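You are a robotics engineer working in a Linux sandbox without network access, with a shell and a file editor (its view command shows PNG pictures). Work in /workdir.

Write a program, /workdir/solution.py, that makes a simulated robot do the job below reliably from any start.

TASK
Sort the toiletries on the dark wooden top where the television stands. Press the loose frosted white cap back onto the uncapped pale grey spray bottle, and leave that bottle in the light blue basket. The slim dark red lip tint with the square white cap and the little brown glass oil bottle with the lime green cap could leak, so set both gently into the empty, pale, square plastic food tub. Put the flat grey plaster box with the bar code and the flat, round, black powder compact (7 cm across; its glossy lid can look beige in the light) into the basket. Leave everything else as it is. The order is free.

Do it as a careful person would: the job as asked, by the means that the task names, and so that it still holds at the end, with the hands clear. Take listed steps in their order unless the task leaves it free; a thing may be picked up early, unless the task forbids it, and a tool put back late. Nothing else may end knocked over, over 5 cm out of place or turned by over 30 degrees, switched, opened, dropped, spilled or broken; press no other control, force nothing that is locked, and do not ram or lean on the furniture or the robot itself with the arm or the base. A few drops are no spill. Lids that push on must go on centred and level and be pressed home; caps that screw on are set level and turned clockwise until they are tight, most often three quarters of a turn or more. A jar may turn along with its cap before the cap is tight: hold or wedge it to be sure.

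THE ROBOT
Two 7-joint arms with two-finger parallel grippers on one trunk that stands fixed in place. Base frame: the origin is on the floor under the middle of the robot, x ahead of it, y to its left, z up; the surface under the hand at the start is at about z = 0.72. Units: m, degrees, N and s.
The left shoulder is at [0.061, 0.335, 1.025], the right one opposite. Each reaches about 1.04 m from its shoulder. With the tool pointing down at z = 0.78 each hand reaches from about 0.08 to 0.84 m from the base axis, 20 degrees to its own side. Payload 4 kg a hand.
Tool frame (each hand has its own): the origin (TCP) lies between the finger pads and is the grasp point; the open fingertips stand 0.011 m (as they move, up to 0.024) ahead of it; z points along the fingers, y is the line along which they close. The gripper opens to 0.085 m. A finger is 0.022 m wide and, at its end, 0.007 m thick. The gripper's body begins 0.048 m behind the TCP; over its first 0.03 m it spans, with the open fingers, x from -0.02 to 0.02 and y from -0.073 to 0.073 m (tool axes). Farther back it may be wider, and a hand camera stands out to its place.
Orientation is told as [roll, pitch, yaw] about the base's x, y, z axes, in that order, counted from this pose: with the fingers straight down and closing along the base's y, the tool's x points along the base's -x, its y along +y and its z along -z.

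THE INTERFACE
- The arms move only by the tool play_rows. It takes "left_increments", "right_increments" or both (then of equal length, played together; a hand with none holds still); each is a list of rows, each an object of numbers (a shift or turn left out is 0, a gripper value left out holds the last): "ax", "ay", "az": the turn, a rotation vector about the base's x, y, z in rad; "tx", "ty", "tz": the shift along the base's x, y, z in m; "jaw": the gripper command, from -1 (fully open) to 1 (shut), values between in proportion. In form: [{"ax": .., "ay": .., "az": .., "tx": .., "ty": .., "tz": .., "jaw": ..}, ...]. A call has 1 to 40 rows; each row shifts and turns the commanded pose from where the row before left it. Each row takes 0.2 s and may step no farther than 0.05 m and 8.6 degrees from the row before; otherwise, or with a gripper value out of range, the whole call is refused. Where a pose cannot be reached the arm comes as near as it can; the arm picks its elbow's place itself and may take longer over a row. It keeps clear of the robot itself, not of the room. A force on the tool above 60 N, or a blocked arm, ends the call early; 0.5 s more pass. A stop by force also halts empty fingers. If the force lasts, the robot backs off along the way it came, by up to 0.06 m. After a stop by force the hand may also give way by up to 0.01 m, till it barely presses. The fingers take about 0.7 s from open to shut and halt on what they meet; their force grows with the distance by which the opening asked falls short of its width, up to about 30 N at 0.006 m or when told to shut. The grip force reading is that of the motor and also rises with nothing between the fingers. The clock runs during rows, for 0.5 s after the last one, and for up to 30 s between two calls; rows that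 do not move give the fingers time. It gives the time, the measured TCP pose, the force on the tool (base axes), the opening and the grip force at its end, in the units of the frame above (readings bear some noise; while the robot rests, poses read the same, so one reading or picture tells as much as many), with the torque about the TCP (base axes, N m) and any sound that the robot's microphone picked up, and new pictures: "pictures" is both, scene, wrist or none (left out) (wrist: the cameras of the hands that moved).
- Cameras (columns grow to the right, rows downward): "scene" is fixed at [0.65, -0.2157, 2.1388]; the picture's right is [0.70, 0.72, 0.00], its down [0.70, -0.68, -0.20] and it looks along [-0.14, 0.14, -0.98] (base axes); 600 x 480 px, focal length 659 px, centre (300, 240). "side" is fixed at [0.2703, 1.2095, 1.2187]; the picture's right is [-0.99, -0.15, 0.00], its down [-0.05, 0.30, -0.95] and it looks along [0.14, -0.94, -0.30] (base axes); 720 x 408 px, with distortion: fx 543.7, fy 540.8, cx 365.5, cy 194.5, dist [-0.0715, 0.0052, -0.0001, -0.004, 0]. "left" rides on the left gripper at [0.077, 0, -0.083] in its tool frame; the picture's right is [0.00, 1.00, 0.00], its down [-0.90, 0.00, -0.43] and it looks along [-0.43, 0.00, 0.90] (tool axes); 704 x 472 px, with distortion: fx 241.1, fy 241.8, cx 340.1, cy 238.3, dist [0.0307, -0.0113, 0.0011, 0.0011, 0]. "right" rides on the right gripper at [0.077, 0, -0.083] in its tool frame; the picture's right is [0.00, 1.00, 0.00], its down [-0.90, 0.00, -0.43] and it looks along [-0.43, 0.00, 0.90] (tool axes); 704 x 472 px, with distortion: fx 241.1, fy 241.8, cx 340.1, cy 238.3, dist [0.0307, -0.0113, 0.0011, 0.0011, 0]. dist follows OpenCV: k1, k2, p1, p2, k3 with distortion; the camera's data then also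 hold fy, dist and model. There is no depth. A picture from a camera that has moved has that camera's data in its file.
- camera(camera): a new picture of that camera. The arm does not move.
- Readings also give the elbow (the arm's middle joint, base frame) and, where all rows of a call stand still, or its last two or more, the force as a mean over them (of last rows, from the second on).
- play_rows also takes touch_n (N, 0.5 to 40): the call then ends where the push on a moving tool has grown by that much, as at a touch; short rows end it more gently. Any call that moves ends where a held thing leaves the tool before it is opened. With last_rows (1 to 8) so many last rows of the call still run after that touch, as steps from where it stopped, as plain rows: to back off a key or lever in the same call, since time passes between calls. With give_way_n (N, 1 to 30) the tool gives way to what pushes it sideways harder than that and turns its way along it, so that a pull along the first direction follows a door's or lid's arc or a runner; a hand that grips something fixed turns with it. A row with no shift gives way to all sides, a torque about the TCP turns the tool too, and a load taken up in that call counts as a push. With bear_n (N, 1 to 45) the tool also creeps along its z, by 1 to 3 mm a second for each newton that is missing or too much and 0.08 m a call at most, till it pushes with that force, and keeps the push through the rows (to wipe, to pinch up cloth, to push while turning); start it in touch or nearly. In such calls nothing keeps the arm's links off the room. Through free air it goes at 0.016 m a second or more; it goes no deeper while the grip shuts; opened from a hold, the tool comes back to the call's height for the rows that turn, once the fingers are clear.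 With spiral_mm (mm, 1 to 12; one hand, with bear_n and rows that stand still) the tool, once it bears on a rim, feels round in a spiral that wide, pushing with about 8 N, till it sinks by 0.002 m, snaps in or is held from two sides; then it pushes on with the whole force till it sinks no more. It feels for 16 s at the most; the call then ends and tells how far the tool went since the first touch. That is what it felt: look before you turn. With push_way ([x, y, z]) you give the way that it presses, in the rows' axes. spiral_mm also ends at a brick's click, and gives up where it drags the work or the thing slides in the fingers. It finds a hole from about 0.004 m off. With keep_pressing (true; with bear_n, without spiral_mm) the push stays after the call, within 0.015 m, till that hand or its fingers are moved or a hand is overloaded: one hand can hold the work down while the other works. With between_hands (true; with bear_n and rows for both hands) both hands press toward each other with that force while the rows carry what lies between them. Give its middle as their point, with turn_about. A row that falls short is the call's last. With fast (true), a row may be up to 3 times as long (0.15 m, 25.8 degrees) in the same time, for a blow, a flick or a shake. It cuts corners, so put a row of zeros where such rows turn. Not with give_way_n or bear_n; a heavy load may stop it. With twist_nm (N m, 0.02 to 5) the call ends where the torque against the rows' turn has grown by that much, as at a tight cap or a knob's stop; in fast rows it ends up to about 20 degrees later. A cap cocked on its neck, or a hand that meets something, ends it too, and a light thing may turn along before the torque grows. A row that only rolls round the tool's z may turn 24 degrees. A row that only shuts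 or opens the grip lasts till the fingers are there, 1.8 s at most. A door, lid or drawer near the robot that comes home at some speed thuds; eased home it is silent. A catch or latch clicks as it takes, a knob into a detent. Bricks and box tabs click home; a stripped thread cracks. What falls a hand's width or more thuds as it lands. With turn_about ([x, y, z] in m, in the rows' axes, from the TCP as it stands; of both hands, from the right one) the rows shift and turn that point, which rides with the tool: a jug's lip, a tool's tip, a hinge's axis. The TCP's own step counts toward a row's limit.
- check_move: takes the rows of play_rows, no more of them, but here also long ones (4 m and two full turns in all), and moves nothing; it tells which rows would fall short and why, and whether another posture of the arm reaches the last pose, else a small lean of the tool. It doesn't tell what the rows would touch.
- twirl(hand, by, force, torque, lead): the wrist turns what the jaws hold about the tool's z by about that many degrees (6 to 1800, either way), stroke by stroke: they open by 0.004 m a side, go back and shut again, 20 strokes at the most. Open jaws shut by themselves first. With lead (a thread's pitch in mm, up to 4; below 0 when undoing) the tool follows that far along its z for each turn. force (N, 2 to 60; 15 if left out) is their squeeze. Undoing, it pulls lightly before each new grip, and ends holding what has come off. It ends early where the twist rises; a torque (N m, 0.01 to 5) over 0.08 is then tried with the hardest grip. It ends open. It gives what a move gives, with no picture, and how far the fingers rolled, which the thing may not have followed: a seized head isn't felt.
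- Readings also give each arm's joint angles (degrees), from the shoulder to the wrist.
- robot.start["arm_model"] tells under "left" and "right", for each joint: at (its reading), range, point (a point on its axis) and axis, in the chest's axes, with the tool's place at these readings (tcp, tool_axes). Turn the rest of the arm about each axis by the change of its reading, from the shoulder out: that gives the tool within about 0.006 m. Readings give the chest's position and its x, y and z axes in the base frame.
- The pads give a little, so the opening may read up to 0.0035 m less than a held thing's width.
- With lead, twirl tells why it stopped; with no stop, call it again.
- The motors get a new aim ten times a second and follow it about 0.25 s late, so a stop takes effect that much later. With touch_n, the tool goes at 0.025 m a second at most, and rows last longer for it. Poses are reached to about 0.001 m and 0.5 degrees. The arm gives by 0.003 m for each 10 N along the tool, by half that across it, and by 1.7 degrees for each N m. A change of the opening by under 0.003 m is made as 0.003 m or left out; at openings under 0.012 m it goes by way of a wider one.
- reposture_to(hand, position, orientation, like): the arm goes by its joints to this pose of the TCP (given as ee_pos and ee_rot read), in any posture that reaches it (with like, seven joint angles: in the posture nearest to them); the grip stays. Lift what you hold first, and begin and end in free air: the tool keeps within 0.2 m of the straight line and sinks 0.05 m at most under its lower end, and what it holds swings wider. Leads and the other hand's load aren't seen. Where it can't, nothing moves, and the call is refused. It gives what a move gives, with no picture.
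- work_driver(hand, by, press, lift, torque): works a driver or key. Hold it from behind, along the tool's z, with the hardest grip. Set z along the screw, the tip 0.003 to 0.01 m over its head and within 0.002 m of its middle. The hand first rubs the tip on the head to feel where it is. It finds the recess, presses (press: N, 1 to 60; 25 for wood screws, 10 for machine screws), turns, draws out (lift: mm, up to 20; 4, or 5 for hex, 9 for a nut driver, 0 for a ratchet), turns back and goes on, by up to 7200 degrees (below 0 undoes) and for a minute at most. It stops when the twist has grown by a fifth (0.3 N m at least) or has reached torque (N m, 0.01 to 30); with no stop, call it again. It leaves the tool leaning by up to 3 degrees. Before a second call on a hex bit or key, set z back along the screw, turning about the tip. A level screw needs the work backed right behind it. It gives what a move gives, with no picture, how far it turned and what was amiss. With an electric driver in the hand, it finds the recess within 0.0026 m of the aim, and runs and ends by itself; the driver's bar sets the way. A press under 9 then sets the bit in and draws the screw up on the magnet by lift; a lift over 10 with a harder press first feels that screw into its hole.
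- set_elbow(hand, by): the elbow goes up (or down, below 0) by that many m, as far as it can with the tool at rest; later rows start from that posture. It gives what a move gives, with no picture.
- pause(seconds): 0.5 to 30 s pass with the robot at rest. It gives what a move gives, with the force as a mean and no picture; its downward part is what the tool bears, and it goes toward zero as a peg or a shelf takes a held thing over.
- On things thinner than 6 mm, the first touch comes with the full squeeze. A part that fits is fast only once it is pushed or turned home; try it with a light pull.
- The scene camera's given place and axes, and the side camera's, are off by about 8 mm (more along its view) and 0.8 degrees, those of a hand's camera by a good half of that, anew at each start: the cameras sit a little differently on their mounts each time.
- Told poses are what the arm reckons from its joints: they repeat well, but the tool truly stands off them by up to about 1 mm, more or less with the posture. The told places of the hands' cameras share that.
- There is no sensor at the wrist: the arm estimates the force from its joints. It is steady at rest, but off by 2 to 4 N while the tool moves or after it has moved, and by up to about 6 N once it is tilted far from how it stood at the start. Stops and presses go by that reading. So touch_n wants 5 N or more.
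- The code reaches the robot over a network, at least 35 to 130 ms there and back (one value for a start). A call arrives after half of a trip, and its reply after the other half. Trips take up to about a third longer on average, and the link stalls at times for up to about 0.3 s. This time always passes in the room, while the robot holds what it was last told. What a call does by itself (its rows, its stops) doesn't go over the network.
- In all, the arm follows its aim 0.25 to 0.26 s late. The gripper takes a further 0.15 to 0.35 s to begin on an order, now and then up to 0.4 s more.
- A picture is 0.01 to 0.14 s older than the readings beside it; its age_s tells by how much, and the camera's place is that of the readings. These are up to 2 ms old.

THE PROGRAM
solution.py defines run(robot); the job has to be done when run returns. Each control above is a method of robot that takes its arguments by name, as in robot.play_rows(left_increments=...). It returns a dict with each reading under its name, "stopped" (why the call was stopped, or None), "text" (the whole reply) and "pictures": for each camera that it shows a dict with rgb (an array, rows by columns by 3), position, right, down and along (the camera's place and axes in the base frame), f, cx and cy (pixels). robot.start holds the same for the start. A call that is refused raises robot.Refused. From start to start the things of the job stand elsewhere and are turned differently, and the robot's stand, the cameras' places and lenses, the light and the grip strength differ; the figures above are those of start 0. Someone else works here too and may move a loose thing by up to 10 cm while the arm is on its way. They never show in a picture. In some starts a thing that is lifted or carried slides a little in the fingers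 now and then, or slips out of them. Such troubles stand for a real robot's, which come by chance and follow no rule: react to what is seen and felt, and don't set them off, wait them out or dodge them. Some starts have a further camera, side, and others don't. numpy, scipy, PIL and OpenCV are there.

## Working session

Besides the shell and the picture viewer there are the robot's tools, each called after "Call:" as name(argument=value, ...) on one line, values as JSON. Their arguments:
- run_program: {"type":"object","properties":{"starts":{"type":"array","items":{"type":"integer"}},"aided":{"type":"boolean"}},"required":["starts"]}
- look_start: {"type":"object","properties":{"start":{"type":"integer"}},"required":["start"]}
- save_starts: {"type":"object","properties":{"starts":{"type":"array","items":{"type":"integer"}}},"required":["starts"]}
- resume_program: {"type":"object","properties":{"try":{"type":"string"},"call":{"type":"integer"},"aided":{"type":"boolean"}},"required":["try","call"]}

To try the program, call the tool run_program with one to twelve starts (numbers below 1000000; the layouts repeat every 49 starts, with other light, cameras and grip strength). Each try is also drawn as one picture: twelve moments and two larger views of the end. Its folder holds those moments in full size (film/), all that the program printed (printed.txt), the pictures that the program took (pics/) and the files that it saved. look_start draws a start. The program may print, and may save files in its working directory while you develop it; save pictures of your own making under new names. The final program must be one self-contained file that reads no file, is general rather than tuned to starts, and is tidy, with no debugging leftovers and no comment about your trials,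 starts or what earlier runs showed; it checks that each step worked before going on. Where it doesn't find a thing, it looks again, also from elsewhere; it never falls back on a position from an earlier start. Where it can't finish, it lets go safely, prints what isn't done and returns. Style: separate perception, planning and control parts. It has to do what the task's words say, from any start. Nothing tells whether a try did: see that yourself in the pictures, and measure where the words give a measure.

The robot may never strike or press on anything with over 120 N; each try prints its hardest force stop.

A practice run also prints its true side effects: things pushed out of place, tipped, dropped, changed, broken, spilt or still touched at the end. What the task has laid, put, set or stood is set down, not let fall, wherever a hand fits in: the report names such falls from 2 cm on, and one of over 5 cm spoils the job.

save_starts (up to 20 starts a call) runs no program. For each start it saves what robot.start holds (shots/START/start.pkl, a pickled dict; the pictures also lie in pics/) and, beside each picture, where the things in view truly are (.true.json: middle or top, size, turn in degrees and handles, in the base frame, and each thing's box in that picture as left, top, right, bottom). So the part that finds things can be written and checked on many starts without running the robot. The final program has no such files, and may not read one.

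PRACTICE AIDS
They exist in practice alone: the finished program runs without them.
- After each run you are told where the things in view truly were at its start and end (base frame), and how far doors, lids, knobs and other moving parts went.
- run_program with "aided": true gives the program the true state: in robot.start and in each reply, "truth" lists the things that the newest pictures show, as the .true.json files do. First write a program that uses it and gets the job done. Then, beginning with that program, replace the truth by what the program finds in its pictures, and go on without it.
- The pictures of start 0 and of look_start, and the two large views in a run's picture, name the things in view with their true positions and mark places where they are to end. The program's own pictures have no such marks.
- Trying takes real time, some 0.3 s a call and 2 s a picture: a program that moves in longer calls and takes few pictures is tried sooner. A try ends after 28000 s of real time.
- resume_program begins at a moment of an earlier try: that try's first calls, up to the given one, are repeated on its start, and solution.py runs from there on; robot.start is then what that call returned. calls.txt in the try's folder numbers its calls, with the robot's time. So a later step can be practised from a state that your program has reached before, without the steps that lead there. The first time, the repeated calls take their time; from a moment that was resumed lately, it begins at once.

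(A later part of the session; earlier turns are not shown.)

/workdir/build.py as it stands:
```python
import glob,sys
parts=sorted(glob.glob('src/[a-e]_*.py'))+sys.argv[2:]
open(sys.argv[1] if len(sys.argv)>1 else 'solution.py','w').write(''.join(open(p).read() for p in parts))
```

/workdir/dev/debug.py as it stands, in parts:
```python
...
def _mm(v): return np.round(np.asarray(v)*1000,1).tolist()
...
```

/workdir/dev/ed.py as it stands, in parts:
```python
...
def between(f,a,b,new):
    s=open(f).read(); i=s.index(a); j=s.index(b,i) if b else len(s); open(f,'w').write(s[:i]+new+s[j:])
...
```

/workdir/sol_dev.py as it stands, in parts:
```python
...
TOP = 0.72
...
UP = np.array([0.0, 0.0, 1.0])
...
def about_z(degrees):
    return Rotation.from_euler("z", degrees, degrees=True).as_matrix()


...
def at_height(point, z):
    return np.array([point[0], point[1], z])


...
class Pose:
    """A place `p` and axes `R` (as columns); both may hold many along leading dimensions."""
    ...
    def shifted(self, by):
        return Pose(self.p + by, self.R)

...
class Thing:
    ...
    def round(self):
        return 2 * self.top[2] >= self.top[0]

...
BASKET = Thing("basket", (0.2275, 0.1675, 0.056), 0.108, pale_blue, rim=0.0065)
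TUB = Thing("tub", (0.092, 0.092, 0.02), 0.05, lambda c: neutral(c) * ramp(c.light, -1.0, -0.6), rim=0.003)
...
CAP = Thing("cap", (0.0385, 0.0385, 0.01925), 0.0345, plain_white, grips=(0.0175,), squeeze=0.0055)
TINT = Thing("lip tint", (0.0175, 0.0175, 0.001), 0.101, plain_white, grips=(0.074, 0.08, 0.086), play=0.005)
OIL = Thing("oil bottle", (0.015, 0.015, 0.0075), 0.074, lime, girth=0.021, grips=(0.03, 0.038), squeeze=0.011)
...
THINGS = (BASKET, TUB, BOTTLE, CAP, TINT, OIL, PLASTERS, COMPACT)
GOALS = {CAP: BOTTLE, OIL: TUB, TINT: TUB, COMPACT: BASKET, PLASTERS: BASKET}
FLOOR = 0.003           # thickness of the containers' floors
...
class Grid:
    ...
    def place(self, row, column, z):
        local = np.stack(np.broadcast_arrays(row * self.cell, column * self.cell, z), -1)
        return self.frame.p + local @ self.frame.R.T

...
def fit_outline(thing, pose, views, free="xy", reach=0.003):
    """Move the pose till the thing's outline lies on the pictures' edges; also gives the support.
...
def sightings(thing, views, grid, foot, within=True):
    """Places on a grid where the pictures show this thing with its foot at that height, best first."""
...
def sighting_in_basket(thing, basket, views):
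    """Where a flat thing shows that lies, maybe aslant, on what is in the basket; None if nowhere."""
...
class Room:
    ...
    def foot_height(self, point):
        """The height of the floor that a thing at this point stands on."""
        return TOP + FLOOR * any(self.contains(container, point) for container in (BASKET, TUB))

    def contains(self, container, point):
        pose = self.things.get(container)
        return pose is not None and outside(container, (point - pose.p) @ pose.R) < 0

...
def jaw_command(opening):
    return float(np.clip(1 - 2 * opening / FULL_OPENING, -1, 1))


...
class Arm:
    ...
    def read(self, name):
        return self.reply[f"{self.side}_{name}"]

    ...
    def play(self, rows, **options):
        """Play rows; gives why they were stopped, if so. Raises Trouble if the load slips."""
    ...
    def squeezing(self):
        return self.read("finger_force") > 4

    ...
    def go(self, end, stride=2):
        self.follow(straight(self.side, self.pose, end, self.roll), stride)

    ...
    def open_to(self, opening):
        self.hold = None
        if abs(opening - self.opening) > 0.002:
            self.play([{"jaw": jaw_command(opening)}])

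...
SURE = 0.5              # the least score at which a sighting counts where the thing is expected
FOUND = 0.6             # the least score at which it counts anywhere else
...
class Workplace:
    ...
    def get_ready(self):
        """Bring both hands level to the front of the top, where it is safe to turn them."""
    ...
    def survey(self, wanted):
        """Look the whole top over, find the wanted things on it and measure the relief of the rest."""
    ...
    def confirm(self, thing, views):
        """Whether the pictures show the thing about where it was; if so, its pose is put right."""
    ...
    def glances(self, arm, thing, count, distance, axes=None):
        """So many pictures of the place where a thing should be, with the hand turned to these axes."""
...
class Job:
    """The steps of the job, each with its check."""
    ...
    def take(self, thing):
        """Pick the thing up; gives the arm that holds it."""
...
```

Call:
run_program(starts=[52,100,101,102,103,104,105,106], aided=true)

```text
start 52: the program ran to its end; ended at 520 s after 539 calls; force stops 0; side effects: none; picture: runs/024_start52/film.png
truly, at the start (base frame, m): face mist bottle middle [0.588, -0.021, 0.779], turned -15.0 degrees; food box middle [0.891, 0.25, 0.745], turned -56.0 degrees; hair oil bottle middle [0.87, 0.148, 0.755], turned -135.0 degrees; powder compact middle [0.744, 0.198, 0.725], turned 147.0 degrees; plastic basket middle [0.632, 0.051, 0.774], turned -148.0 degrees; plaster box middle [0.397, -0.13, 0.729], turned -85.0 degrees; face mist bottle button middle [0.588, -0.021, 0.848], slid to -0.0 (shut 0.0, open 0.005); television middle [0.68, -0.206, 0.925], turned -135.0 degrees; pill box lid middle [0.442, -0.125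, 0.732], turned to -0.0 degrees (shut 0.0, open 105.0); body scrub tube middle [0.571, 0.023, 0.782], turned 144.0 degrees; face mist bottle cap middle [0.552, -0.113, 0.738], turned -135.0 degrees; pill box middle [0.442, -0.125, 0.724], turned -157.0 degrees; paper slip middle [0.488, -0.086, 0.72], its own corners [[0.498, -0.037, 0.72], [0.44, -0.103, 0.72], [0.478, -0.136, 0.72], [0.536, -0.069, 0.72]], 100% lying open; floss box lid middle [0.531, -0.2, 0.733], turned to -0.0 degrees (shut 0.0, open 105.0); eraser middle [0.498, -0.193, 0.724], turned -130.0 degrees; day cream tube middle [0.568, 0.065, 0.78], turned 116.0 degrees
truly, at the end (base frame, m): face mist bottle middle [0.588, -0.021, 0.779], turned -15.0 degrees; lip tint middle [0.909, 0.246, 0.757], turned 170.0 degrees; food box middle [0.891, 0.25, 0.745], turned -56.0 degrees; hair oil bottle middle [0.872, 0.253, 0.758], turned -50.0 degrees; powder compact middle [0.679, 0.044, 0.821], turned 103.0 degrees; plastic basket middle [0.632, 0.051, 0.774], turned -148.0 degrees; plaster box middle [0.689, 0.028, 0.801], turned -146.0 degrees; pill box lid middle [0.442, -0.125, 0.732], turned to -0.0 degrees (shut 0.0, open 105.0); day cream tube middle [0.568, 0.065, 0.78], turned 116.0 degrees; pill box middle [0.442, -0.125, 0.724], turned -157.0 degrees; face wash tube middle [0.596, 0.083, 0.782], turned 95.0 degrees; battery pack middle [0.436, -0.212, 0.728], turned -131.0 degrees; face mist bottle button middle [0.588, -0.021, 0.848], slid to -0.0 (shut 0.0, open 0.005); face mist bottle cap middle [0.588, -0.021, 0.843], turned -61.0 degrees; body scrub tube middle [0.571, 0.023, 0.782], turned 144.0 degrees; coat button middle [0.409, -0.298, 0.722], turned -135.0 degrees
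truly, parts that move: face mist bottle button slides from 0 (shut) to 5 (open) mm: -0 at the start, -0 to -0 on the way, -0 at the end; pill box lid turns from 0 (shut) to 105 (open) degrees: -0 at the start, -0 to -0 on the way, -0 at the end; floss box lid turns from 0 (shut) to 105 (open) degrees: -0 at the start, -0 to -0 on the way, -0 at the end; powder compact lid turns from 0 (shut) to 110 (open) degrees: -0 at the start, -0 to -0 on the way, -0 at the end; television power button slides from 0 (shut) to 2 (open) mm: -0 at the start, -0 to -0 on the way, -0 at the end; earbud case lid turns from 0 (shut) to 105 (open) degrees: -0 at the start, -0 to -0 on the way, -0 at the end
The bottle is capped and all four things are in their containers.
t=520 hooks T ['234.3 !! Trouble the powder compact slipped out of the fingers', '316.5 !! Trouble the powder compact is not where it should be', '426.4 !! Trouble the powder compact slipped out of the fingers']

start 100: the program ran to its end; ended at 275 s after 288 calls; force stops 0; side effects: none; picture: runs/024_start100/film.png
truly, at the start (base frame, m): face mist bottle middle [0.553, -0.056, 0.779], turned -15.0 degrees; lip tint middle [0.639, 0.098, 0.757], turned -110.0 degrees; food box middle [0.889, 0.192, 0.745], turned -172.0 degrees; hair oil bottle middle [0.834, 0.113, 0.755], turned -135.0 degrees; powder compact middle [0.878, 0.358, 0.725], turned -109.0 degrees; plastic basket middle [0.596, 0.016, 0.774], turned -148.0 degrees; plaster box middle [0.361, -0.165, 0.729], turned -85.0 degrees; face mist bottle button middle [0.553, -0.056, 0.848], slid to -0.0 (shut 0.0, open 0.005); television middle [0.645, -0.241, 0.925], turned -135.0 degrees; body scrub tube middle [0.536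, -0.012, 0.782], turned 144.0 degrees; day cream tube middle [0.533, 0.029, 0.78], turned 116.0 degrees; face mist bottle cap middle [0.516, -0.148, 0.738], turned -135.0 degrees; face wash tube middle [0.56, 0.048, 0.782], turned 95.0 degrees; pill box lid middle [0.407, -0.16, 0.732], turned to -0.0 degrees (shut 0.0, open 105.0); baby shoe middle [0.61, -0.001, 0.774]; paper slip middle [0.453, -0.122, 0.72], its own corners [[0.463, -0.072, 0.72], [0.405, -0.138, 0.72], [0.443, -0.171, 0.72], [0.5, -0.105, 0.72]], 100% lying open
truly, at the end (base frame, m): face mist bottle middle [0.553, -0.056, 0.779], turned -15.0 degrees; lip tint middle [0.904, 0.179, 0.757], turned 170.0 degrees; food box middle [0.889, 0.192, 0.745], turned -171.0 degrees; hair oil bottle middle [0.874, 0.203, 0.758], turned -71.0 degrees; powder compact middle [0.65, 0.001, 0.8], turned -157.0 degrees; plastic basket middle [0.596, 0.016, 0.774], turned -148.0 degrees; plaster box middle [0.645, -0.014, 0.82], turned 34.0 degrees; face mist bottle button middle [0.553, -0.056, 0.848], slid to -0.0 (shut 0.0, open 0.005); face mist bottle cap middle [0.553, -0.056, 0.843], turned -115.0 degrees; pill box lid middle [0.407, -0.16, 0.732], turned to -0.0 degrees (shut 0.0, open 105.0); pill box middle [0.407, -0.161, 0.724], turned -157.0 degrees; paper slip middle [0.453, -0.122, 0.72], its own corners [[0.463, -0.072, 0.72], [0.405, -0.138, 0.72], [0.443, -0.171, 0.72], [0.5, -0.105, 0.72]], 100% lying open; body scrub tube middle [0.536, -0.012, 0.782], turned 144.0 degrees; day cream tube middle [0.533, 0.029, 0.78], turned 116.0 degrees; television middle [0.645, -0.241, 0.925], turned -135.0 degrees; battery pack middle [0.401, -0.248, 0.728], turned -131.0 degrees
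truly, parts that move: face mist bottle button slides from 0 (shut) to 5 (open) mm: -0 at the start, -0 to -0 on the way, -0 at the end; pill box lid turns from 0 (shut) to 105 (open) degrees: -0 at the start, -0 to -0 on the way, -0 at the end; earbud case lid turns from 0 (shut) to 105 (open) degrees: -0 at the start, -0 to -0 on the way, -0 at the end; television power button slides from 0 (shut) to 2 (open) mm: -0 at the start, -0 to -0 on the way, -0 at the end; powder compact lid turns from 0 (shut) to 110 (open) degrees: -0 at the start, -0 to -0 on the way, -0 at the end; floss box lid turns from 0 (shut) to 105 (open) degrees: -0 at the start, -0 to -0 on the way, -0 at the end
The bottle is capped and all four things are in their containers.
t=275 hooks T []

start 101: the program ran to its end; ended at 282 s after 289 calls; force stops 0; side effects: none; picture: runs/024_start101/film.png
truly, at the start (base frame, m): face mist bottle middle [0.588, -0.021, 0.779], turned -15.0 degrees; lip tint middle [0.675, 0.133, 0.757], turned -110.0 degrees; food box middle [0.891, 0.25, 0.745], turned -56.0 degrees; hair oil bottle middle [0.87, 0.149, 0.755], turned -135.0 degrees; powder compact middle [0.744, 0.198, 0.725], turned 147.0 degrees; plastic basket middle [0.632, 0.052, 0.774], turned -148.0 degrees; plaster box middle [0.397, -0.13, 0.729], turned -85.0 degrees; television middle [0.68, -0.206, 0.925], turned -135.0 degrees; face mist bottle button middle [0.588, -0.021, 0.848], slid to -0.0 (shut 0.0, open 0.005); lip tint cap middle [0.675, 0.133, 0.803], turned -110.0 degrees; pill box lid middle [0.442, -0.125, 0.732], turned to -0.0 degrees (shut 0.0, open 105.0); face wash tube middle [0.596, 0.083, 0.782], turned 95.0 degrees; day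 cream tube middle [0.568, 0.065, 0.78], turned 116.0 degrees; pill box middle [0.442, -0.125, 0.724], turned -157.0 degrees; battery pack middle [0.436, -0.212, 0.728], turned -131.0 degrees; face mist bottle cap middle [0.552, -0.113, 0.738], turned -135.0 degrees
truly, at the end (base frame, m): face mist bottle middle [0.588, -0.021, 0.779], turned -15.0 degrees; lip tint middle [0.873, 0.254, 0.757], turned 170.0 degrees; food box middle [0.891, 0.25, 0.745], turned -56.0 degrees; hair oil bottle middle [0.909, 0.245, 0.758], turned -95.0 degrees; powder compact middle [0.674, 0.03, 0.8], turned 168.0 degrees; plastic basket middle [0.632, 0.051, 0.774], turned -148.0 degrees; plaster box middle [0.689, 0.03, 0.82], turned 39.0 degrees; pill box lid middle [0.442, -0.125, 0.732], turned to -0.0 degrees (shut 0.0, open 105.0); face mist bottle button middle [0.588, -0.021, 0.848], slid to -0.0 (shut 0.0, open 0.005); face mist bottle cap middle [0.588, -0.021, 0.843], turned -115.0 degrees; pill box middle [0.442, -0.125, 0.724], turned -157.0 degrees; battery pack middle [0.436, -0.212, 0.728], turned -131.0 degrees; paper slip middle [0.488, -0.086, 0.72], its own corners [[0.498, -0.037, 0.72], [0.44, -0.103, 0.72], [0.478, -0.136, 0.72], [0.536, -0.069, 0.72]], 100% lying open; eraser middle [0.498, -0.193, 0.724], turned -130.0 degrees; body scrub tube middle [0.571, 0.023, 0.782], turned 144.0 degrees; television middle [0.68, -0.206, 0.925], turned -135.0 degrees
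truly, parts that move: face mist bottle button slides from 0 (shut) to 5 (open) mm: -0 at the start, -0 to -0 on the way, -0 at the end; pill box lid turns from 0 (shut) to 105 (open) degrees: -0 at the start, -0 to -0 on the way, -0 at the end; powder compact lid turns from 0 (shut) to 110 (open) degrees: -0 at the start, -0 to -0 on the way, -0 at the end; television power button slides from 0 (shut) to 2 (open) mm: -0 at the start, -0 to -0 on the way, -0 at the end; earbud case lid turns from 0 (shut) to 105 (open) degrees: -0 at the start, -0 to -0 on the way, -0 at the end; floss box lid turns from 0 (shut) to 105 (open) degrees: -0 at the start, -0 to -0 on the way, -0 at the end
The bottle is capped and all four things are in their containers.
t=282 hooks T []

start 102: the program ran to its end; ended at 255 s after 278 calls; force stops 0; side effects: none; picture: runs/024_start102/film.png
truly, at the start (base frame, m): face mist bottle middle [0.517, -0.092, 0.779], turned -15.0 degrees; lip tint middle [0.604, 0.062, 0.757], turned -110.0 degrees; food box middle [0.838, 0.211, 0.745], turned 81.0 degrees; hair oil bottle middle [0.799, 0.078, 0.755], turned -135.0 degrees; powder compact middle [0.689, 0.142, 0.725], turned 139.0 degrees; plastic basket middle [0.561, -0.019, 0.774], turned -148.0 degrees; plaster box middle [0.326, -0.201, 0.729], turned -85.0 degrees; face mist bottle button middle [0.517, -0.092, 0.848], slid to -0.0 (shut 0.0, open 0.005); television middle [0.609, -0.277, 0.925], turned -135.0 degrees; body scrub tube middle [0.5, -0.048, 0.782], turned 144.0 degrees; day cream tube middle [0.497, -0.006, 0.78], turned 116.0 degrees; face mist bottle cap middle [0.481, -0.184, 0.738], turned -135.0 degrees; face wash tube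 middle [0.525, 0.012, 0.782], turned 95.0 degrees; baby shoe middle [0.574, -0.036, 0.774]; pill box lid middle [0.371, -0.196, 0.732], turned to -0.0 degrees (shut 0.0, open 105.0); paper slip middle [0.417, -0.157, 0.72], its own corners [[0.427, -0.107, 0.72], [0.369, -0.174, 0.72], [0.407, -0.207, 0.72], [0.465, -0.14, 0.72]], 100% lying open
truly, at the end (base frame, m): face mist bottle middle [0.517, -0.091, 0.779], turned -15.0 degrees; lip tint middle [0.85, 0.196, 0.757], turned -10.0 degrees; food box middle [0.838, 0.211, 0.745], turned 81.0 degrees; hair oil bottle middle [0.827, 0.226, 0.758], turned -45.0 degrees; powder compact middle [0.614, -0.034, 0.8], turned 77.0 degrees; plastic basket middle [0.561, -0.019, 0.774], turned -148.0 degrees; plaster box middle [0.625, -0.038, 0.82], turned 37.0 degrees; face mist bottle button middle [0.517, -0.091, 0.848], slid to -0.0 (shut 0.0, open 0.005); face mist bottle cap middle [0.517, -0.091, 0.843], turned 29.0 degrees; body scrub tube middle [0.5, -0.048, 0.782], turned 144.0 degrees; day cream tube middle [0.497, -0.006, 0.78], turned 116.0 degrees; pill box lid middle [0.371, -0.196, 0.732], turned to -0.0 degrees (shut 0.0, open 105.0); pill box middle [0.372, -0.196, 0.724], turned -157.0 degrees; paper slip middle [0.417, -0.157, 0.72], its own corners [[0.427, -0.107, 0.72], [0.369, -0.174, 0.72], [0.407, -0.207, 0.72], [0.465, -0.14, 0.72]], 100% lying open; television middle [0.609, -0.277, 0.925], turned -135.0 degrees; face wash tube middle [0.525, 0.012, 0.782], turned 95.0 degrees
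truly, parts that move: face mist bottle button slides from 0 (shut) to 5 (open) mm: -0 at the start, -0 to -0 on the way, -0 at the end; pill box lid turns from 0 (shut) to 105 (open) degrees: -0 at the start, -0 to -0 on the way, -0 at the end; powder compact lid turns from 0 (shut) to 110 (open) degrees: -0 at the start, -0 to -0 on the way, -0 at the end; television power button slides from 0 (shut) to 2 (open) mm: -0 at the start, -0 to -0 on the way, -0 at the end; floss box lid turns from 0 (shut) to 105 (open) degrees: -0 at the start, -0 to -0 on the way, -0 at the end; earbud case lid turns from 0 (shut) to 105 (open) degrees: -0 at the start, -0 to -0 on the way, -0 at the end
The bottle is capped and all four things are in their containers.
t=254 hooks T []

start 103: the program ran to its end; ended at 327 s after 359 calls; force stops 0; side effects: none; picture: runs/024_start103/film.png
truly, at the start (base frame, m): face mist bottle middle [0.553, -0.056, 0.779], turned -15.0 degrees; lip tint middle [0.639, 0.098, 0.757], turned -110.0 degrees; food box middle [0.774, 0.244, 0.745], turned -93.0 degrees; hair oil bottle middle [0.834, 0.113, 0.755], turned -135.0 degrees; powder compact middle [0.891, 0.328, 0.725], turned -23.0 degrees; plastic basket middle [0.596, 0.016, 0.774], turned -148.0 degrees; plaster box middle [0.361, -0.165, 0.729], turned -85.0 degrees; face mist bottle button middle [0.553, -0.056, 0.848], slid to -0.0 (shut 0.0, open 0.005); television middle [0.645, -0.241, 0.925], turned -135.0 degrees; body scrub tube middle [0.536, -0.012, 0.782], turned 144.0 degrees; lip tint cap middle [0.639, 0.098, 0.803], turned -110.0 degrees; pill box lid middle [0.407, -0.16, 0.732], turned to -0.0 degrees (shut 0.0, open 105.0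); day cream tube middle [0.533, 0.029, 0.78], turned 116.0 degrees; pill box middle [0.407, -0.16, 0.724], turned -157.0 degrees; paper slip middle [0.453, -0.122, 0.72], its own corners [[0.463, -0.072, 0.72], [0.405, -0.138, 0.72], [0.443, -0.171, 0.72], [0.5, -0.105, 0.72]], 100% lying open; face mist bottle cap middle [0.516, -0.148, 0.738], turned -135.0 degrees
truly, at the end (base frame, m): face mist bottle middle [0.553, -0.056, 0.779], turned -15.0 degrees; lip tint middle [0.76, 0.231, 0.757], turned -170.0 degrees; food box middle [0.774, 0.244, 0.745], turned -93.0 degrees; hair oil bottle middle [0.789, 0.256, 0.758], turned -35.0 degrees; powder compact middle [0.647, 0.0, 0.8], turned -87.0 degrees; plastic basket middle [0.596, 0.016, 0.774], turned -148.0 degrees; plaster box middle [0.643, -0.016, 0.82], turned 32.0 degrees; face mist bottle button middle [0.553, -0.056, 0.848], slid to -0.0 (shut 0.0, open 0.005); face mist bottle cap middle [0.553, -0.056, 0.843], turned -107.0 degrees; pill box lid middle [0.407, -0.16, 0.732], turned to -0.0 degrees (shut 0.0, open 105.0); paper slip middle [0.453, -0.122, 0.72], its own corners [[0.463, -0.072, 0.72], [0.405, -0.138, 0.72], [0.443, -0.171, 0.72], [0.5, -0.105, 0.72]], 100% lying open; body scrub tube middle [0.536, -0.012, 0.782], turned 144.0 degrees; day cream tube middle [0.533, 0.029, 0.78], turned 116.0 degrees; television middle [0.645, -0.241, 0.925], turned -135.0 degrees; battery pack middle [0.401, -0.248, 0.728], turned -131.0 degrees; eraser middle [0.462, -0.228, 0.724], turned -130.0 degrees
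truly, parts that move: face mist bottle button slides from 0 (shut) to 5 (open) mm: -0 at the start, -0 to -0 on the way, -0 at the end; pill box lid turns from 0 (shut) to 105 (open) degrees: -0 at the start, -0 to -0 on the way, -0 at the end; television power button slides from 0 (shut) to 2 (open) mm: -0 at the start, -0 to -0 on the way, -0 at the end; powder compact lid turns from 0 (shut) to 110 (open) degrees: -0 at the start, -0 to -0 on the way, -0 at the end; floss box lid turns from 0 (shut) to 105 (open) degrees: -0 at the start, -0 to -0 on the way, -0 at the end; earbud case lid turns from 0 (shut) to 105 (open) degrees: -0 at the start, -0 to -0 on the way, -0 at the end
The bottle is capped and all four things are in their containers.
t=327 hooks T ['234.7 !! Trouble the powder compact is not where it should be']

start 104: the program ran to its end; ended at 276 s after 289 calls; force stops 0; side effects: none; picture: runs/024_start104/film.png
truly, at the start (base frame, m): face mist bottle middle [0.553, -0.056, 0.779], turned -15.0 degrees; lip tint middle [0.639, 0.098, 0.757], turned -110.0 degrees; food box middle [0.861, 0.323, 0.745], turned -116.0 degrees; hair oil bottle middle [0.834, 0.113, 0.755], turned -135.0 degrees; powder compact middle [0.743, 0.137, 0.725], turned 78.0 degrees; plastic basket middle [0.596, 0.016, 0.774], turned -148.0 degrees; plaster box middle [0.361, -0.165, 0.729], turned -85.0 degrees; television middle [0.645, -0.241, 0.925], turned -135.0 degrees; face mist bottle button middle [0.553, -0.056, 0.848], slid to -0.0 (shut 0.0, open 0.005); lip tint cap middle [0.639, 0.098, 0.803], turned -110.0 degrees; face wash tube middle [0.56, 0.048, 0.782], turned 95.0 degrees; day cream tube middle [0.533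, 0.029, 0.78], turned 116.0 degrees; pill box lid middle [0.407, -0.16, 0.732], turned to -0.0 degrees (shut 0.0, open 105.0); face mist bottle cap middle [0.516, -0.148, 0.738], turned -135.0 degrees; body scrub tube middle [0.536, -0.012, 0.782], turned 144.0 degrees; floss box lid middle [0.496, -0.235, 0.733], turned to -0.0 degrees (shut 0.0, open 105.0)
truly, at the end (base frame, m): face mist bottle middle [0.553, -0.056, 0.779], turned -15.0 degrees; lip tint middle [0.853, 0.34, 0.757], turned -180.0 degrees; food box middle [0.861, 0.323, 0.745], turned -116.0 degrees; hair oil bottle middle [0.867, 0.305, 0.758], turned -115.0 degrees; powder compact middle [0.653, 0.009, 0.801], turned 28.0 degrees; plastic basket middle [0.596, 0.016, 0.774], turned -148.0 degrees; plaster box middle [0.647, -0.013, 0.819], turned 32.0 degrees; face mist bottle button middle [0.553, -0.056, 0.848], slid to -0.0 (shut 0.0, open 0.005); face mist bottle cap middle [0.553, -0.056, 0.843], turned -115.0 degrees; pill box lid middle [0.407, -0.16, 0.732], turned to -0.0 degrees (shut 0.0, open 105.0); pill box middle [0.407, -0.16, 0.724], turned -157.0 degrees; paper slip middle [0.453, -0.122, 0.72], its own corners [[0.463, -0.072, 0.72], [0.405, -0.138, 0.72], [0.443, -0.171, 0.72], [0.5, -0.105, 0.72]], 100% lying open; body scrub tube middle [0.536, -0.012, 0.782], turned 144.0 degrees; day cream tube middle [0.533, 0.029, 0.78], turned 116.0 degrees; television middle [0.645, -0.241, 0.925], turned -135.0 degrees; battery pack middle [0.401, -0.248, 0.728], turned -131.0 degrees
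truly, parts that move: face mist bottle button slides from 0 (shut) to 5 (open) mm: -0 at the start, -0 to -0 on the way, -0 at the end; pill box lid turns from 0 (shut) to 105 (open) degrees: -0 at the start, -0 to -0 on the way, -0 at the end; floss box lid turns from 0 (shut) to 105 (open) degrees: -0 at the start, -0 to -0 on the way, -0 at the end; powder compact lid turns from 0 (shut) to 110 (open) degrees: -0 at the start, -0 to 0.1 on the way, -0 at the end; television power button slides from 0 (shut) to 2 (open) mm: -0 at the start, -0 to -0 on the way, -0 at the end; earbud case lid turns from 0 (shut) to 105 (open) degrees: -0 at the start, -0 to -0 on the way, -0 at the end
The bottle is capped and all four things are in their containers.
t=276 hooks T []

start 105: the program ran to its end; ended at 265 s after 275 calls; force stops 0; side effects: none; picture: runs/024_start105/film.png
truly, at the start (base frame, m): face mist bottle middle [0.517, -0.091, 0.779], turned -15.0 degrees; lip tint middle [0.604, 0.062, 0.757], turned -110.0 degrees; food box middle [0.847, 0.265, 0.745], turned -113.0 degrees; hair oil bottle middle [0.799, 0.078, 0.755], turned -135.0 degrees; powder compact middle [0.682, 0.155, 0.725], turned -48.0 degrees; plastic basket middle [0.561, -0.019, 0.774], turned -148.0 degrees; plaster box middle [0.326, -0.201, 0.729], turned -85.0 degrees; face mist bottle button middle [0.517, -0.091, 0.848], slid to -0.0 (shut 0.0, open 0.005); television middle [0.609, -0.277, 0.925], turned -135.0 degrees; body scrub tube middle [0.5, -0.048, 0.782], turned 144.0 degrees; day cream tube middle [0.497, -0.006, 0.78], turned 116.0 degrees; face wash tube middle [0.525, 0.012, 0.782], turned 95.0 degrees; lip tint cap middle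 [0.604, 0.062, 0.803], turned -110.0 degrees; baby shoe middle [0.574, -0.036, 0.774]; face mist bottle cap middle [0.481, -0.184, 0.738], turned -135.0 degrees; body scrub tube cap middle [0.5, -0.048, 0.732], turned 144.0 degrees
truly, at the end (base frame, m): face mist bottle middle [0.517, -0.091, 0.779], turned -15.0 degrees; lip tint middle [0.841, 0.28, 0.757], turned -180.0 degrees; food box middle [0.847, 0.265, 0.745], turned -113.0 degrees; hair oil bottle middle [0.854, 0.247, 0.758], turned -105.0 degrees; powder compact middle [0.602, -0.041, 0.8], turned -138.0 degrees; plastic basket middle [0.561, -0.019, 0.774], turned -148.0 degrees; plaster box middle [0.622, -0.04, 0.819], turned 36.0 degrees; face mist bottle button middle [0.517, -0.091, 0.848], slid to -0.0 (shut 0.0, open 0.005); face mist bottle cap middle [0.517, -0.091, 0.843], turned 26.0 degrees; body scrub tube middle [0.5, -0.048, 0.782], turned 144.0 degrees; day cream tube middle [0.497, -0.006, 0.78], turned 116.0 degrees; pill box lid middle [0.371, -0.196, 0.732], turned to -0.0 degrees (shut 0.0, open 105.0); pill box middle [0.372, -0.196, 0.724], turned -157.0 degrees; paper slip middle [0.417, -0.157, 0.72], its own corners [[0.427, -0.107, 0.72], [0.369, -0.174, 0.72], [0.407, -0.206, 0.72], [0.465, -0.14, 0.72]], 100% lying open; television middle [0.609, -0.277, 0.925], turned -135.0 degrees; face wash tube middle [0.525, 0.012, 0.782], turned 95.0 degrees
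truly, parts that move: face mist bottle button slides from 0 (shut) to 5 (open) mm: -0 at the start, -0 to -0 on the way, -0 at the end; pill box lid turns from 0 (shut) to 105 (open) degrees: -0 at the start, -0 to -0 on the way, -0 at the end; powder compact lid turns from 0 (shut) to 110 (open) degrees: -0 at the start, -0 to -0 on the way, -0 at the end; television power button slides from 0 (shut) to 2 (open) mm: -0 at the start, -0 to -0 on the way, -0 at the end; floss box lid turns from 0 (shut) to 105 (open) degrees: -0 at the start, -0 to -0 on the way, -0 at the end; earbud case lid turns from 0 (shut) to 105 (open) degrees: -0 at the start, -0 to -0 on the way, -0 at the end
The bottle is capped and all four things are in their containers.
t=265 hooks T []

start 106: the program ran to its end; ended at 274 s after 285 calls; force stops 0; side effects: none; picture: runs/024_start106/film.png
truly, at the start (base frame, m): face mist bottle middle [0.553, -0.056, 0.779], turned -15.0 degrees; lip tint middle [0.639, 0.098, 0.757], turned -110.0 degrees; food box middle [0.836, 0.307, 0.745], turned 126.0 degrees; hair oil bottle middle [0.834, 0.113, 0.755], turned -135.0 degrees; powder compact middle [0.88, 0.168, 0.725], turned 133.0 degrees; plastic basket middle [0.596, 0.016, 0.774], turned -148.0 degrees; plaster box middle [0.361, -0.165, 0.729], turned -85.0 degrees; television middle [0.645, -0.241, 0.925], turned -135.0 degrees; face mist bottle button middle [0.553, -0.056, 0.848], slid to -0.0 (shut 0.0, open 0.005); body scrub tube middle [0.536, -0.012, 0.782], turned 144.0 degrees; face mist bottle cap middle [0.516, -0.148, 0.738], turned -135.0 degrees; pill box lid middle [0.407, -0.16, 0.732], turned to -0.0 degrees (shut 0.0, open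 105.0); pill box middle [0.407, -0.16, 0.724], turned -157.0 degrees; floss box lid middle [0.496, -0.235, 0.733], turned to -0.0 degrees (shut 0.0, open 105.0); paper slip middle [0.453, -0.122, 0.72], its own corners [[0.463, -0.072, 0.72], [0.405, -0.138, 0.72], [0.443, -0.171, 0.72], [0.5, -0.105, 0.72]], 100% lying open; eraser middle [0.462, -0.228, 0.724], turned -130.0 degrees
truly, at the end (base frame, m): face mist bottle middle [0.553, -0.056, 0.779], turned -15.0 degrees; lip tint middle [0.833, 0.286, 0.757], turned -1.0 degrees; food box middle [0.836, 0.307, 0.745], turned 126.0 degrees; hair oil bottle middle [0.838, 0.325, 0.758], turned -45.0 degrees; powder compact middle [0.639, -0.005, 0.8], turned 86.0 degrees; plastic basket middle [0.596, 0.016, 0.774], turned -148.0 degrees; plaster box middle [0.654, -0.007, 0.82], turned 35.0 degrees; face mist bottle button middle [0.553, -0.056, 0.848], slid to -0.0 (shut 0.0, open 0.005); face mist bottle cap middle [0.553, -0.056, 0.843], turned -108.0 degrees; pill box lid middle [0.407, -0.16, 0.732], turned to -0.0 degrees (shut 0.0, open 105.0); pill box middle [0.407, -0.16, 0.724], turned -157.0 degrees; paper slip middle [0.453, -0.122, 0.72], its own corners [[0.463, -0.072, 0.72], [0.405, -0.138, 0.72], [0.443, -0.171, 0.72], [0.5, -0.105, 0.72]], 100% lying open; body scrub tube middle [0.536, -0.012, 0.782], turned 144.0 degrees; television middle [0.645, -0.241, 0.925], turned -135.0 degrees; day cream tube middle [0.533, 0.029, 0.78], turned 116.0 degrees; battery pack middle [0.401, -0.248, 0.728], turned -131.0 degrees
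truly, parts that move: face mist bottle button slides from 0 (shut) to 5 (open) mm: -0 at the start, -0 to -0 on the way, -0 at the end; pill box lid turns from 0 (shut) to 105 (open) degrees: -0 at the start, -0 to -0 on the way, -0 at the end; floss box lid turns from 0 (shut) to 105 (open) degrees: -0 at the start, -0 to -0 on the way, -0 at the end; earbud case lid turns from 0 (shut) to 105 (open) degrees: -0 at the start, -0 to -0 on the way, -0 at the end; television power button slides from 0 (shut) to 2 (open) mm: -0 at the start, -0 to -0 on the way, -0 at the end; powder compact lid turns from 0 (shut) to 110 (open) degrees: -0 at the start, -0 to -0 on the way, -0 at the end
The bottle is capped and all four things are in their containers.
t=274 hooks T []
```

```bash
cd /workdir; python -m dev.summ 'runs/024*' | cut -c1-420; python -m dev.shoes 'runs/024*'; awk '$1>222' runs/024_start52/log.txt | grep -v "locate\|confirm.*\(basket\|tub\|oil\|tint\|plaster\)" | cut -c1-170; echo; awk '$1>215 && $1<300' runs/024_start103/log.txt | grep -i "compact\|!!" | cut -c1-170
```

```text
024_start100 hook ['[-2.6,2.3,5.0]t3 s0.58[-0.0,-0.0,-4.4]'] [] ["'0.89 1.00', 'err [-0.5, -1.7, 0.8] tilt"]
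024_start101 hook [] [] ["'0.67 0.64', 'err [-2.5, 2.0, 2.0] tilt ", "'0.89 1.00', 'err [-1.9, 0.9, 2.6] tilt "]
024_start102 hook ['[-1.5,1.2,5.3]t1 s0.95[-0.0,-0.0,-5.3]'] [] ["'0.90 1.00', 'err [0.2, 0.0, 0.5] tilt 2"]
024_start103 hook [] ["locate powder compact False ['0.32']"] ["'0.82 0.30', 'err [0.9, -1.2, 1.5] tilt ", "'0.58 0.63', 'err [-0.6, -2.0, -8.0] til", "'0.77 1.00', 'err [3.3, -4.8, -2.7] tilt"]
024_start104 hook [] [] ["'0.78 1.00', 'err [0.9, -0.8, -0.1] tilt"]
024_start105 direct ['[1.3,-1.2,9.4]t1 s0.81[0.0,0.0,-8.1]', '[-0.7,-0.4,9.9]t1 s0.92[0.0,0.0,-10.5]', '[-1.6,1.5,6.2]t1 s0.90[0.0,-0.0,-5.7]'] ['confirm#28 oil bottle False 0.12 0.00 err [6.7, 0.0, 1'] ["'0.70 1.00', 'err [-0.9, -0.2, -0.4] til"]
024_start106 hook ['[0.6,0.8,7.5]t1 s0.65[-0.0,0.0,-4.7]'] [] ["'0.70 1.00', 'err [-1.3, -0.0, -2.4] til", "'0.77 0.81', 'err [4.0, -6.6, -4.0] tilt"]
024_start52 hook [] ['confirm#58 powder compact False 0.07 1.00 err [-64.5, ', 'confirm#61 powder compact False 0.08 1.00 err [-58.5, ', 'confirm#62 powder compact False 0.15 1.00 err [-147.5,', 'confirm#65 powder compact False 0.19 0.82 err [-145.9,', "locate powder compact False ['0.33']"] ["'0.53 0.85', 'err [-143.3, -116.7, 84.5]", "'0.46 0.75', 'err [-125.1, -119.1, 46.6]", "'0.37 0.75', 'err [-93.6, -145.7, 45.
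024_start100 | [' 1mm  +1°', ' 0mm  +0°'] | powd plan-touch 13 F final 0.801  [36.1, -33.3] | plas plan-touch 11 F final 0.82  [24.3, -55.9]
024_start101 | [' 1mm  +0°', ' 0mm  +0°'] | powd plan-touch 13 F final 0.801  [25.3, -39.8] | plas plan-touch  4 T final 0.82  [37.1, -51.2]
024_start102 | [' 1mm  -0°', ' 0mm  +1°'] | powd plan-touch 14 F final 0.8  [36.1, -45.6] | plas plan-touch -1 T final 0.82  [43.8, -45.1]
024_start103 | [' 2mm  +1°', ' 2mm  -1°'] | plas plan-touch 10 F final 0.82  [22.8, -62.7]
024_start104 | [' 1mm  +1°', ' 1mm  +0°'] | powd plan-touch 12 F final 0.802  [42.3, -41.4] | plas plan-touch  1 T final 0.819  [26.6, -46.1]
024_start105 | [' 1mm  +0°', ' 1mm  -0°'] | powd plan-touch 12 F final 0.8  [24.1, -43.5] | plas plan-touch  0 T final 0.819  [39.9, -45.6]
024_start106 | [' 1mm  +0°', ' 1mm  +0°'] | powd plan-touch 12 F final 0.801  [26.6, -43.3] | plas plan-touch -5 T final 0.82  [37.5, -63.3]
024_start52 | [' 1mm  +0°', ' 3mm  +0°'] | plas plan-touch 13 F final 0.8  [37.3, -46.1] | powd plan-touch  6 T final 0.821  [37.5, -34.2]
225.5   lower 0.7605 False l [0.7434, 0.2004, 0.76] h-80 l24 q[13, 58, 74] F[-0.7, 0.2, -1.1] o0.0835/0
225.5 confirm#38 powder compact True 0.89 1.00 err [-0.6, -0.5, 0.5] tilt 0
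227.4   lower 0.7400 False l [0.7427, 0.2007, 0.7398] h-80 l24 q[13, 56, 74] F[-1.1, -0.9, -1.7] o0.0835/0
227.4 confirm#39 powder compact True 0.89 1.00 err [-0.7, -0.3, 0.5] tilt 0
229.6   grip l [0.7431, 0.2004, 0.741] h-80 l24 q[13, 56, 74] F[0.9, -0.9, 1.1] o0.0677/22
229.6 confirm#40 powder compact True 0.92 1.00 err [-0.7, -0.6, -0.5] tilt 0
231.0    X#229 play_rows stopped in row 2 (left hand): the held thing left the tool; the commanded pose is now the measured one
234.3 !! Trouble the powder compact slipped out of the fingers
282.6 confirm#57 powder compact True 0.73 1.00 err [0.2, -0.7, -0.5] tilt 0
296.8 confirm#58 powder compact False 0.07 1.00 err [-64.5, -13.4, -0.5] tilt 0
303.1 confirm#61 powder compact False 0.08 1.00 err [-58.5, -13.2, -0.5] tilt 0
303.1   heap powder compact ('0.53 0.85', 'err [-143.3, -116.7, 84.5] tilt 0', 27)
312.0 confirm#62 powder compact False 0.15 1.00 err [-147.5, -111.7, 83.3] tilt 0
316.5 confirm#65 powder compact False 0.19 0.82 err [-145.9, -114.7, 83.3] tilt 0
316.5   heap powder compact ('0.46 0.75', 'err [-125.1, -119.1, 46.6] tilt 0', 13)
316.5 !! Trouble the powder compact is not where it should be
364.9   heap powder compact ('0.37 0.75', 'err [-93.6, -145.7, 45.9] tilt 0', 24)
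389.3   lower 0.7654 False l [0.3953, -0.1304, 0.7655] h5 l16 q[13, 36, -77] F[-1.1, -1.8, -1.4] o0.0724/0
391.0   lower 0.7455 False l [0.3949, -0.1302, 0.745] h5 l16 q[13, 34, -78] F[-0.5, -1.4, -2.4] o0.0724/0
392.8   grip l [0.3948, -0.1302, 0.7455] h5 l16 q[13, 34, -78] F[0.8, -1.2, -1.8] o0.0590/8
398.1   in hand#89 err [-0.3, -0.3, 0.4] tilt 0 seen 1.00 [-0.0, 0.0, -0.5]
402.7   lower 0.8475 False l [0.6844, 0.0346, 0.8472] h-49 l16 q[15, 51, 18] F[1.2, -0.7, -1.0] o0.0590/8
406.0   lower 0.8225 False l [0.6842, 0.0344, 0.8229] h-49 l16 q[15, 48, 18] F[-0.7, -0.5, 0.0] o0.0590/9
410.6 PUT plaster box ([0.689, 0.029, 0.8], -145.0, 23) released [0.688 0.032 0.797] in basket [37.3, -46.1]
415.5 confirm#92 powder compact True 0.90 1.00 err [0.3, -0.0, -0.5] tilt 0
418.4   lower 0.7605 False l [0.7978, 0.2081, 0.7608] h-10 l16 q[12, 47, -5] F[-1.4, 0.6, -1.4] o0.0835/0
418.4 confirm#93 powder compact True 0.84 1.00 err [-0.1, 0.1, -0.5] tilt 0
420.3   lower 0.7400 False l [0.7975, 0.2079, 0.7404] h-10 l16 q[12, 45, -5] F[1.0, -1.3, -0.2] o0.0835/0
420.3 confirm#94 powder compact True 0.88 1.00 err [-0.3, -0.3, -0.5] tilt 0
421.6   grip l [0.7975, 0.208, 0.7406] h-10 l16 q[12, 45, -5] F[1.4, -0.5, -0.7] o0.0720/22
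421.6 confirm#95 powder compact True 0.88 1.00 err [0.3, -0.3, -0.5] tilt 0
423.1    X#436 play_rows stopped in row 3 (left hand): the held thing left the tool; the commanded pose is now the measured one
426.4 !! Trouble the powder compact slipped out of the fingers
470.9 confirm#112 powder compact True 0.79 1.00 err [-0.2, 0.5, -0.5] tilt 0
485.8 confirm#113 powder compact True 0.82 1.00 err [0.0, 0.3, -0.5] tilt 0
491.8   lower 0.7605 False l [0.7957, 0.2044, 0.7603] h-9 l16 q[6, 47, -2] F[-0.3, -0.8, -1.0] o0.0853/0
491.8 confirm#114 powder compact True 0.89 1.00 err [-0.2, 0.3, -0.5] tilt 0
493.7   lower 0.7400 False l [0.7956, 0.2044, 0.7396] h-9 l16 q[6, 45, -3] F[-1.0, 0.6, -1.1] o0.0853/0
493.7 confirm#115 powder compact True 0.88 1.00 err [-0.2, 0.1, -0.5] tilt 0
495.0   grip l [0.7957, 0.2044, 0.74] h-9 l16 q[6, 45, -3] F[-0.7, 0.7, -0.8] o0.0716/23
495.0 confirm#116 powder compact True 0.88 1.00 err [0.2, -0.7, -0.5] tilt 0
500.6   in hand#117 err [0.0, -0.1, -0.6] tilt 0 seen 0.92 [-0.0, -0.0, -0.5]
507.3   lower 0.8480 False l [0.6781, 0.0485, 0.8483] h-49 l16 q[9, 48, 23] F[-0.1, 0.1, -1.1] o0.0716/23
510.6   lower 0.8230 True l [0.6781, 0.049, 0.8303] h-49 l16 q[9, 46, 23] F[0.0, 1.6, 0.1] o0.0709/22
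517.0 confirm#119 powder compact False 0.47 1.00 err [-2.3, 1.6, -5.2] tilt 15
517.0   heap powder compact ('0.83 1.00', 'err [0.6, 0.0, 1.3] tilt 15', 15)
517.0 PUT powder compact ([0.679, 0.044, 0.821], 103.0, 15) released [0.682 0.042 0.816] in basket [37.5, -34.2]

234.7 confirm#43 powder compact False 0.42 0.54 err [-4.8, 4.6, 9.0] tilt 23
234.7   heap powder compact ('0.82 0.30', 'err [0.9, -1.2, 1.5] tilt 23', 24)
234.7 locate powder compact False ['0.32']
234.7 !! Trouble the powder compact is not where it should be
281.4   heap powder compact ('0.58 0.63', 'err [-0.6, -2.0, -8.0] tilt 23', 13)
281.4 locate powder compact err [1.7, -2.9, -8.2] tilt 23 None
```

```bash
cd /workdir; cat > /tmp/e1.py <<'EOF'
from dev.ed import *
between(J,'        room.things.pop(thing, None)\n','    def confirm(self','''        last = room.things.pop(thing, None)
        found = sightings(thing, views, grid, TOP + FLOOR / 2, within)
        if found and found[0].score > FOUND:
            pose = found[0].pose
            foot = TOP if thing.rim else room.foot_height(pose.p)
            room.things[thing] = fit_outline(thing, Pose(at_height(pose.p, foot), pose.R), views)[0]
        elif thing in self.handled and GOALS[thing] is BASKET and BASKET in room.things:
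            seen = sighting_in_basket(thing, room.things[BASKET], views)
            if seen and seen.support > (SURE if last and room.contains(BASKET, last.p) else FOUND):
                top = seen.pose.p + thing.height * seen.pose.R[:, 2]
                room.things[thing] = Pose(top - thing.height * UP, about_z(seen.pose.yaw))
        return thing in room.things

''')
EOF
python /tmp/e1.py
cat > dev/exp_drop.py <<'EOF'

def _drop_run(robot):
    job=Job(robot); place=job.place
    place.get_ready(); place.survey(THINGS)
    rng=np.random.default_rng(int(1e4*job.room.things[TUB].p[0]))
    for thing in (TINT,OIL,CAP):
        arm=job.take(thing); hold=arm.hold; h=rng.choice([0.025,0.04,0.06,0.09])
        start=arm.load
        rows=[{'tz':0.02} for _ in range(int(h/0.02+0.99))]
        for r in rows: r['tz']=h/len(rows)
        arm.play(rows); arm.hold=None
        arm.play([{'jaw':jaw_command(hold.width+0.004)}]); arm.play([{'jaw':jaw_command(hold.tight)}])
        out=[]
        def tr():
            t={t['name']:t for t in robot.camera(camera=arm.side).get('truth',[])}.get({TINT:'lip tint',OIL:'hair oil bottle',CAP:'face mist bottle cap'}[thing])
            return t and (_mm(np.subtract(t['centre'],start.p)),t.get('tilt'))
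        out.append((arm.opening,arm.read('finger_force'),tr()))
        arm.open_to(hold.loose); out.append(tr())
        arm.go(arm.pose.shifted(0.08*UP)); out.append(tr())
        robot.pause(seconds=5); out.append(tr())
        try: place.glances(arm,thing,3,0.22)
        except Trouble: pass
        print(thing.name,h,'lean',round(np.degrees(np.arcsin(arm.pose.R[2,0]))),out,'pic',_npic[0])
_run=_drop_run
EOF
cat dev/debug.py dev/exp_drop.py > /tmp/dbg.py; python build.py solution.py /tmp/dbg.py; python build.py sol_dev.py; python -c "import solution"
```

```text
(no output)
```

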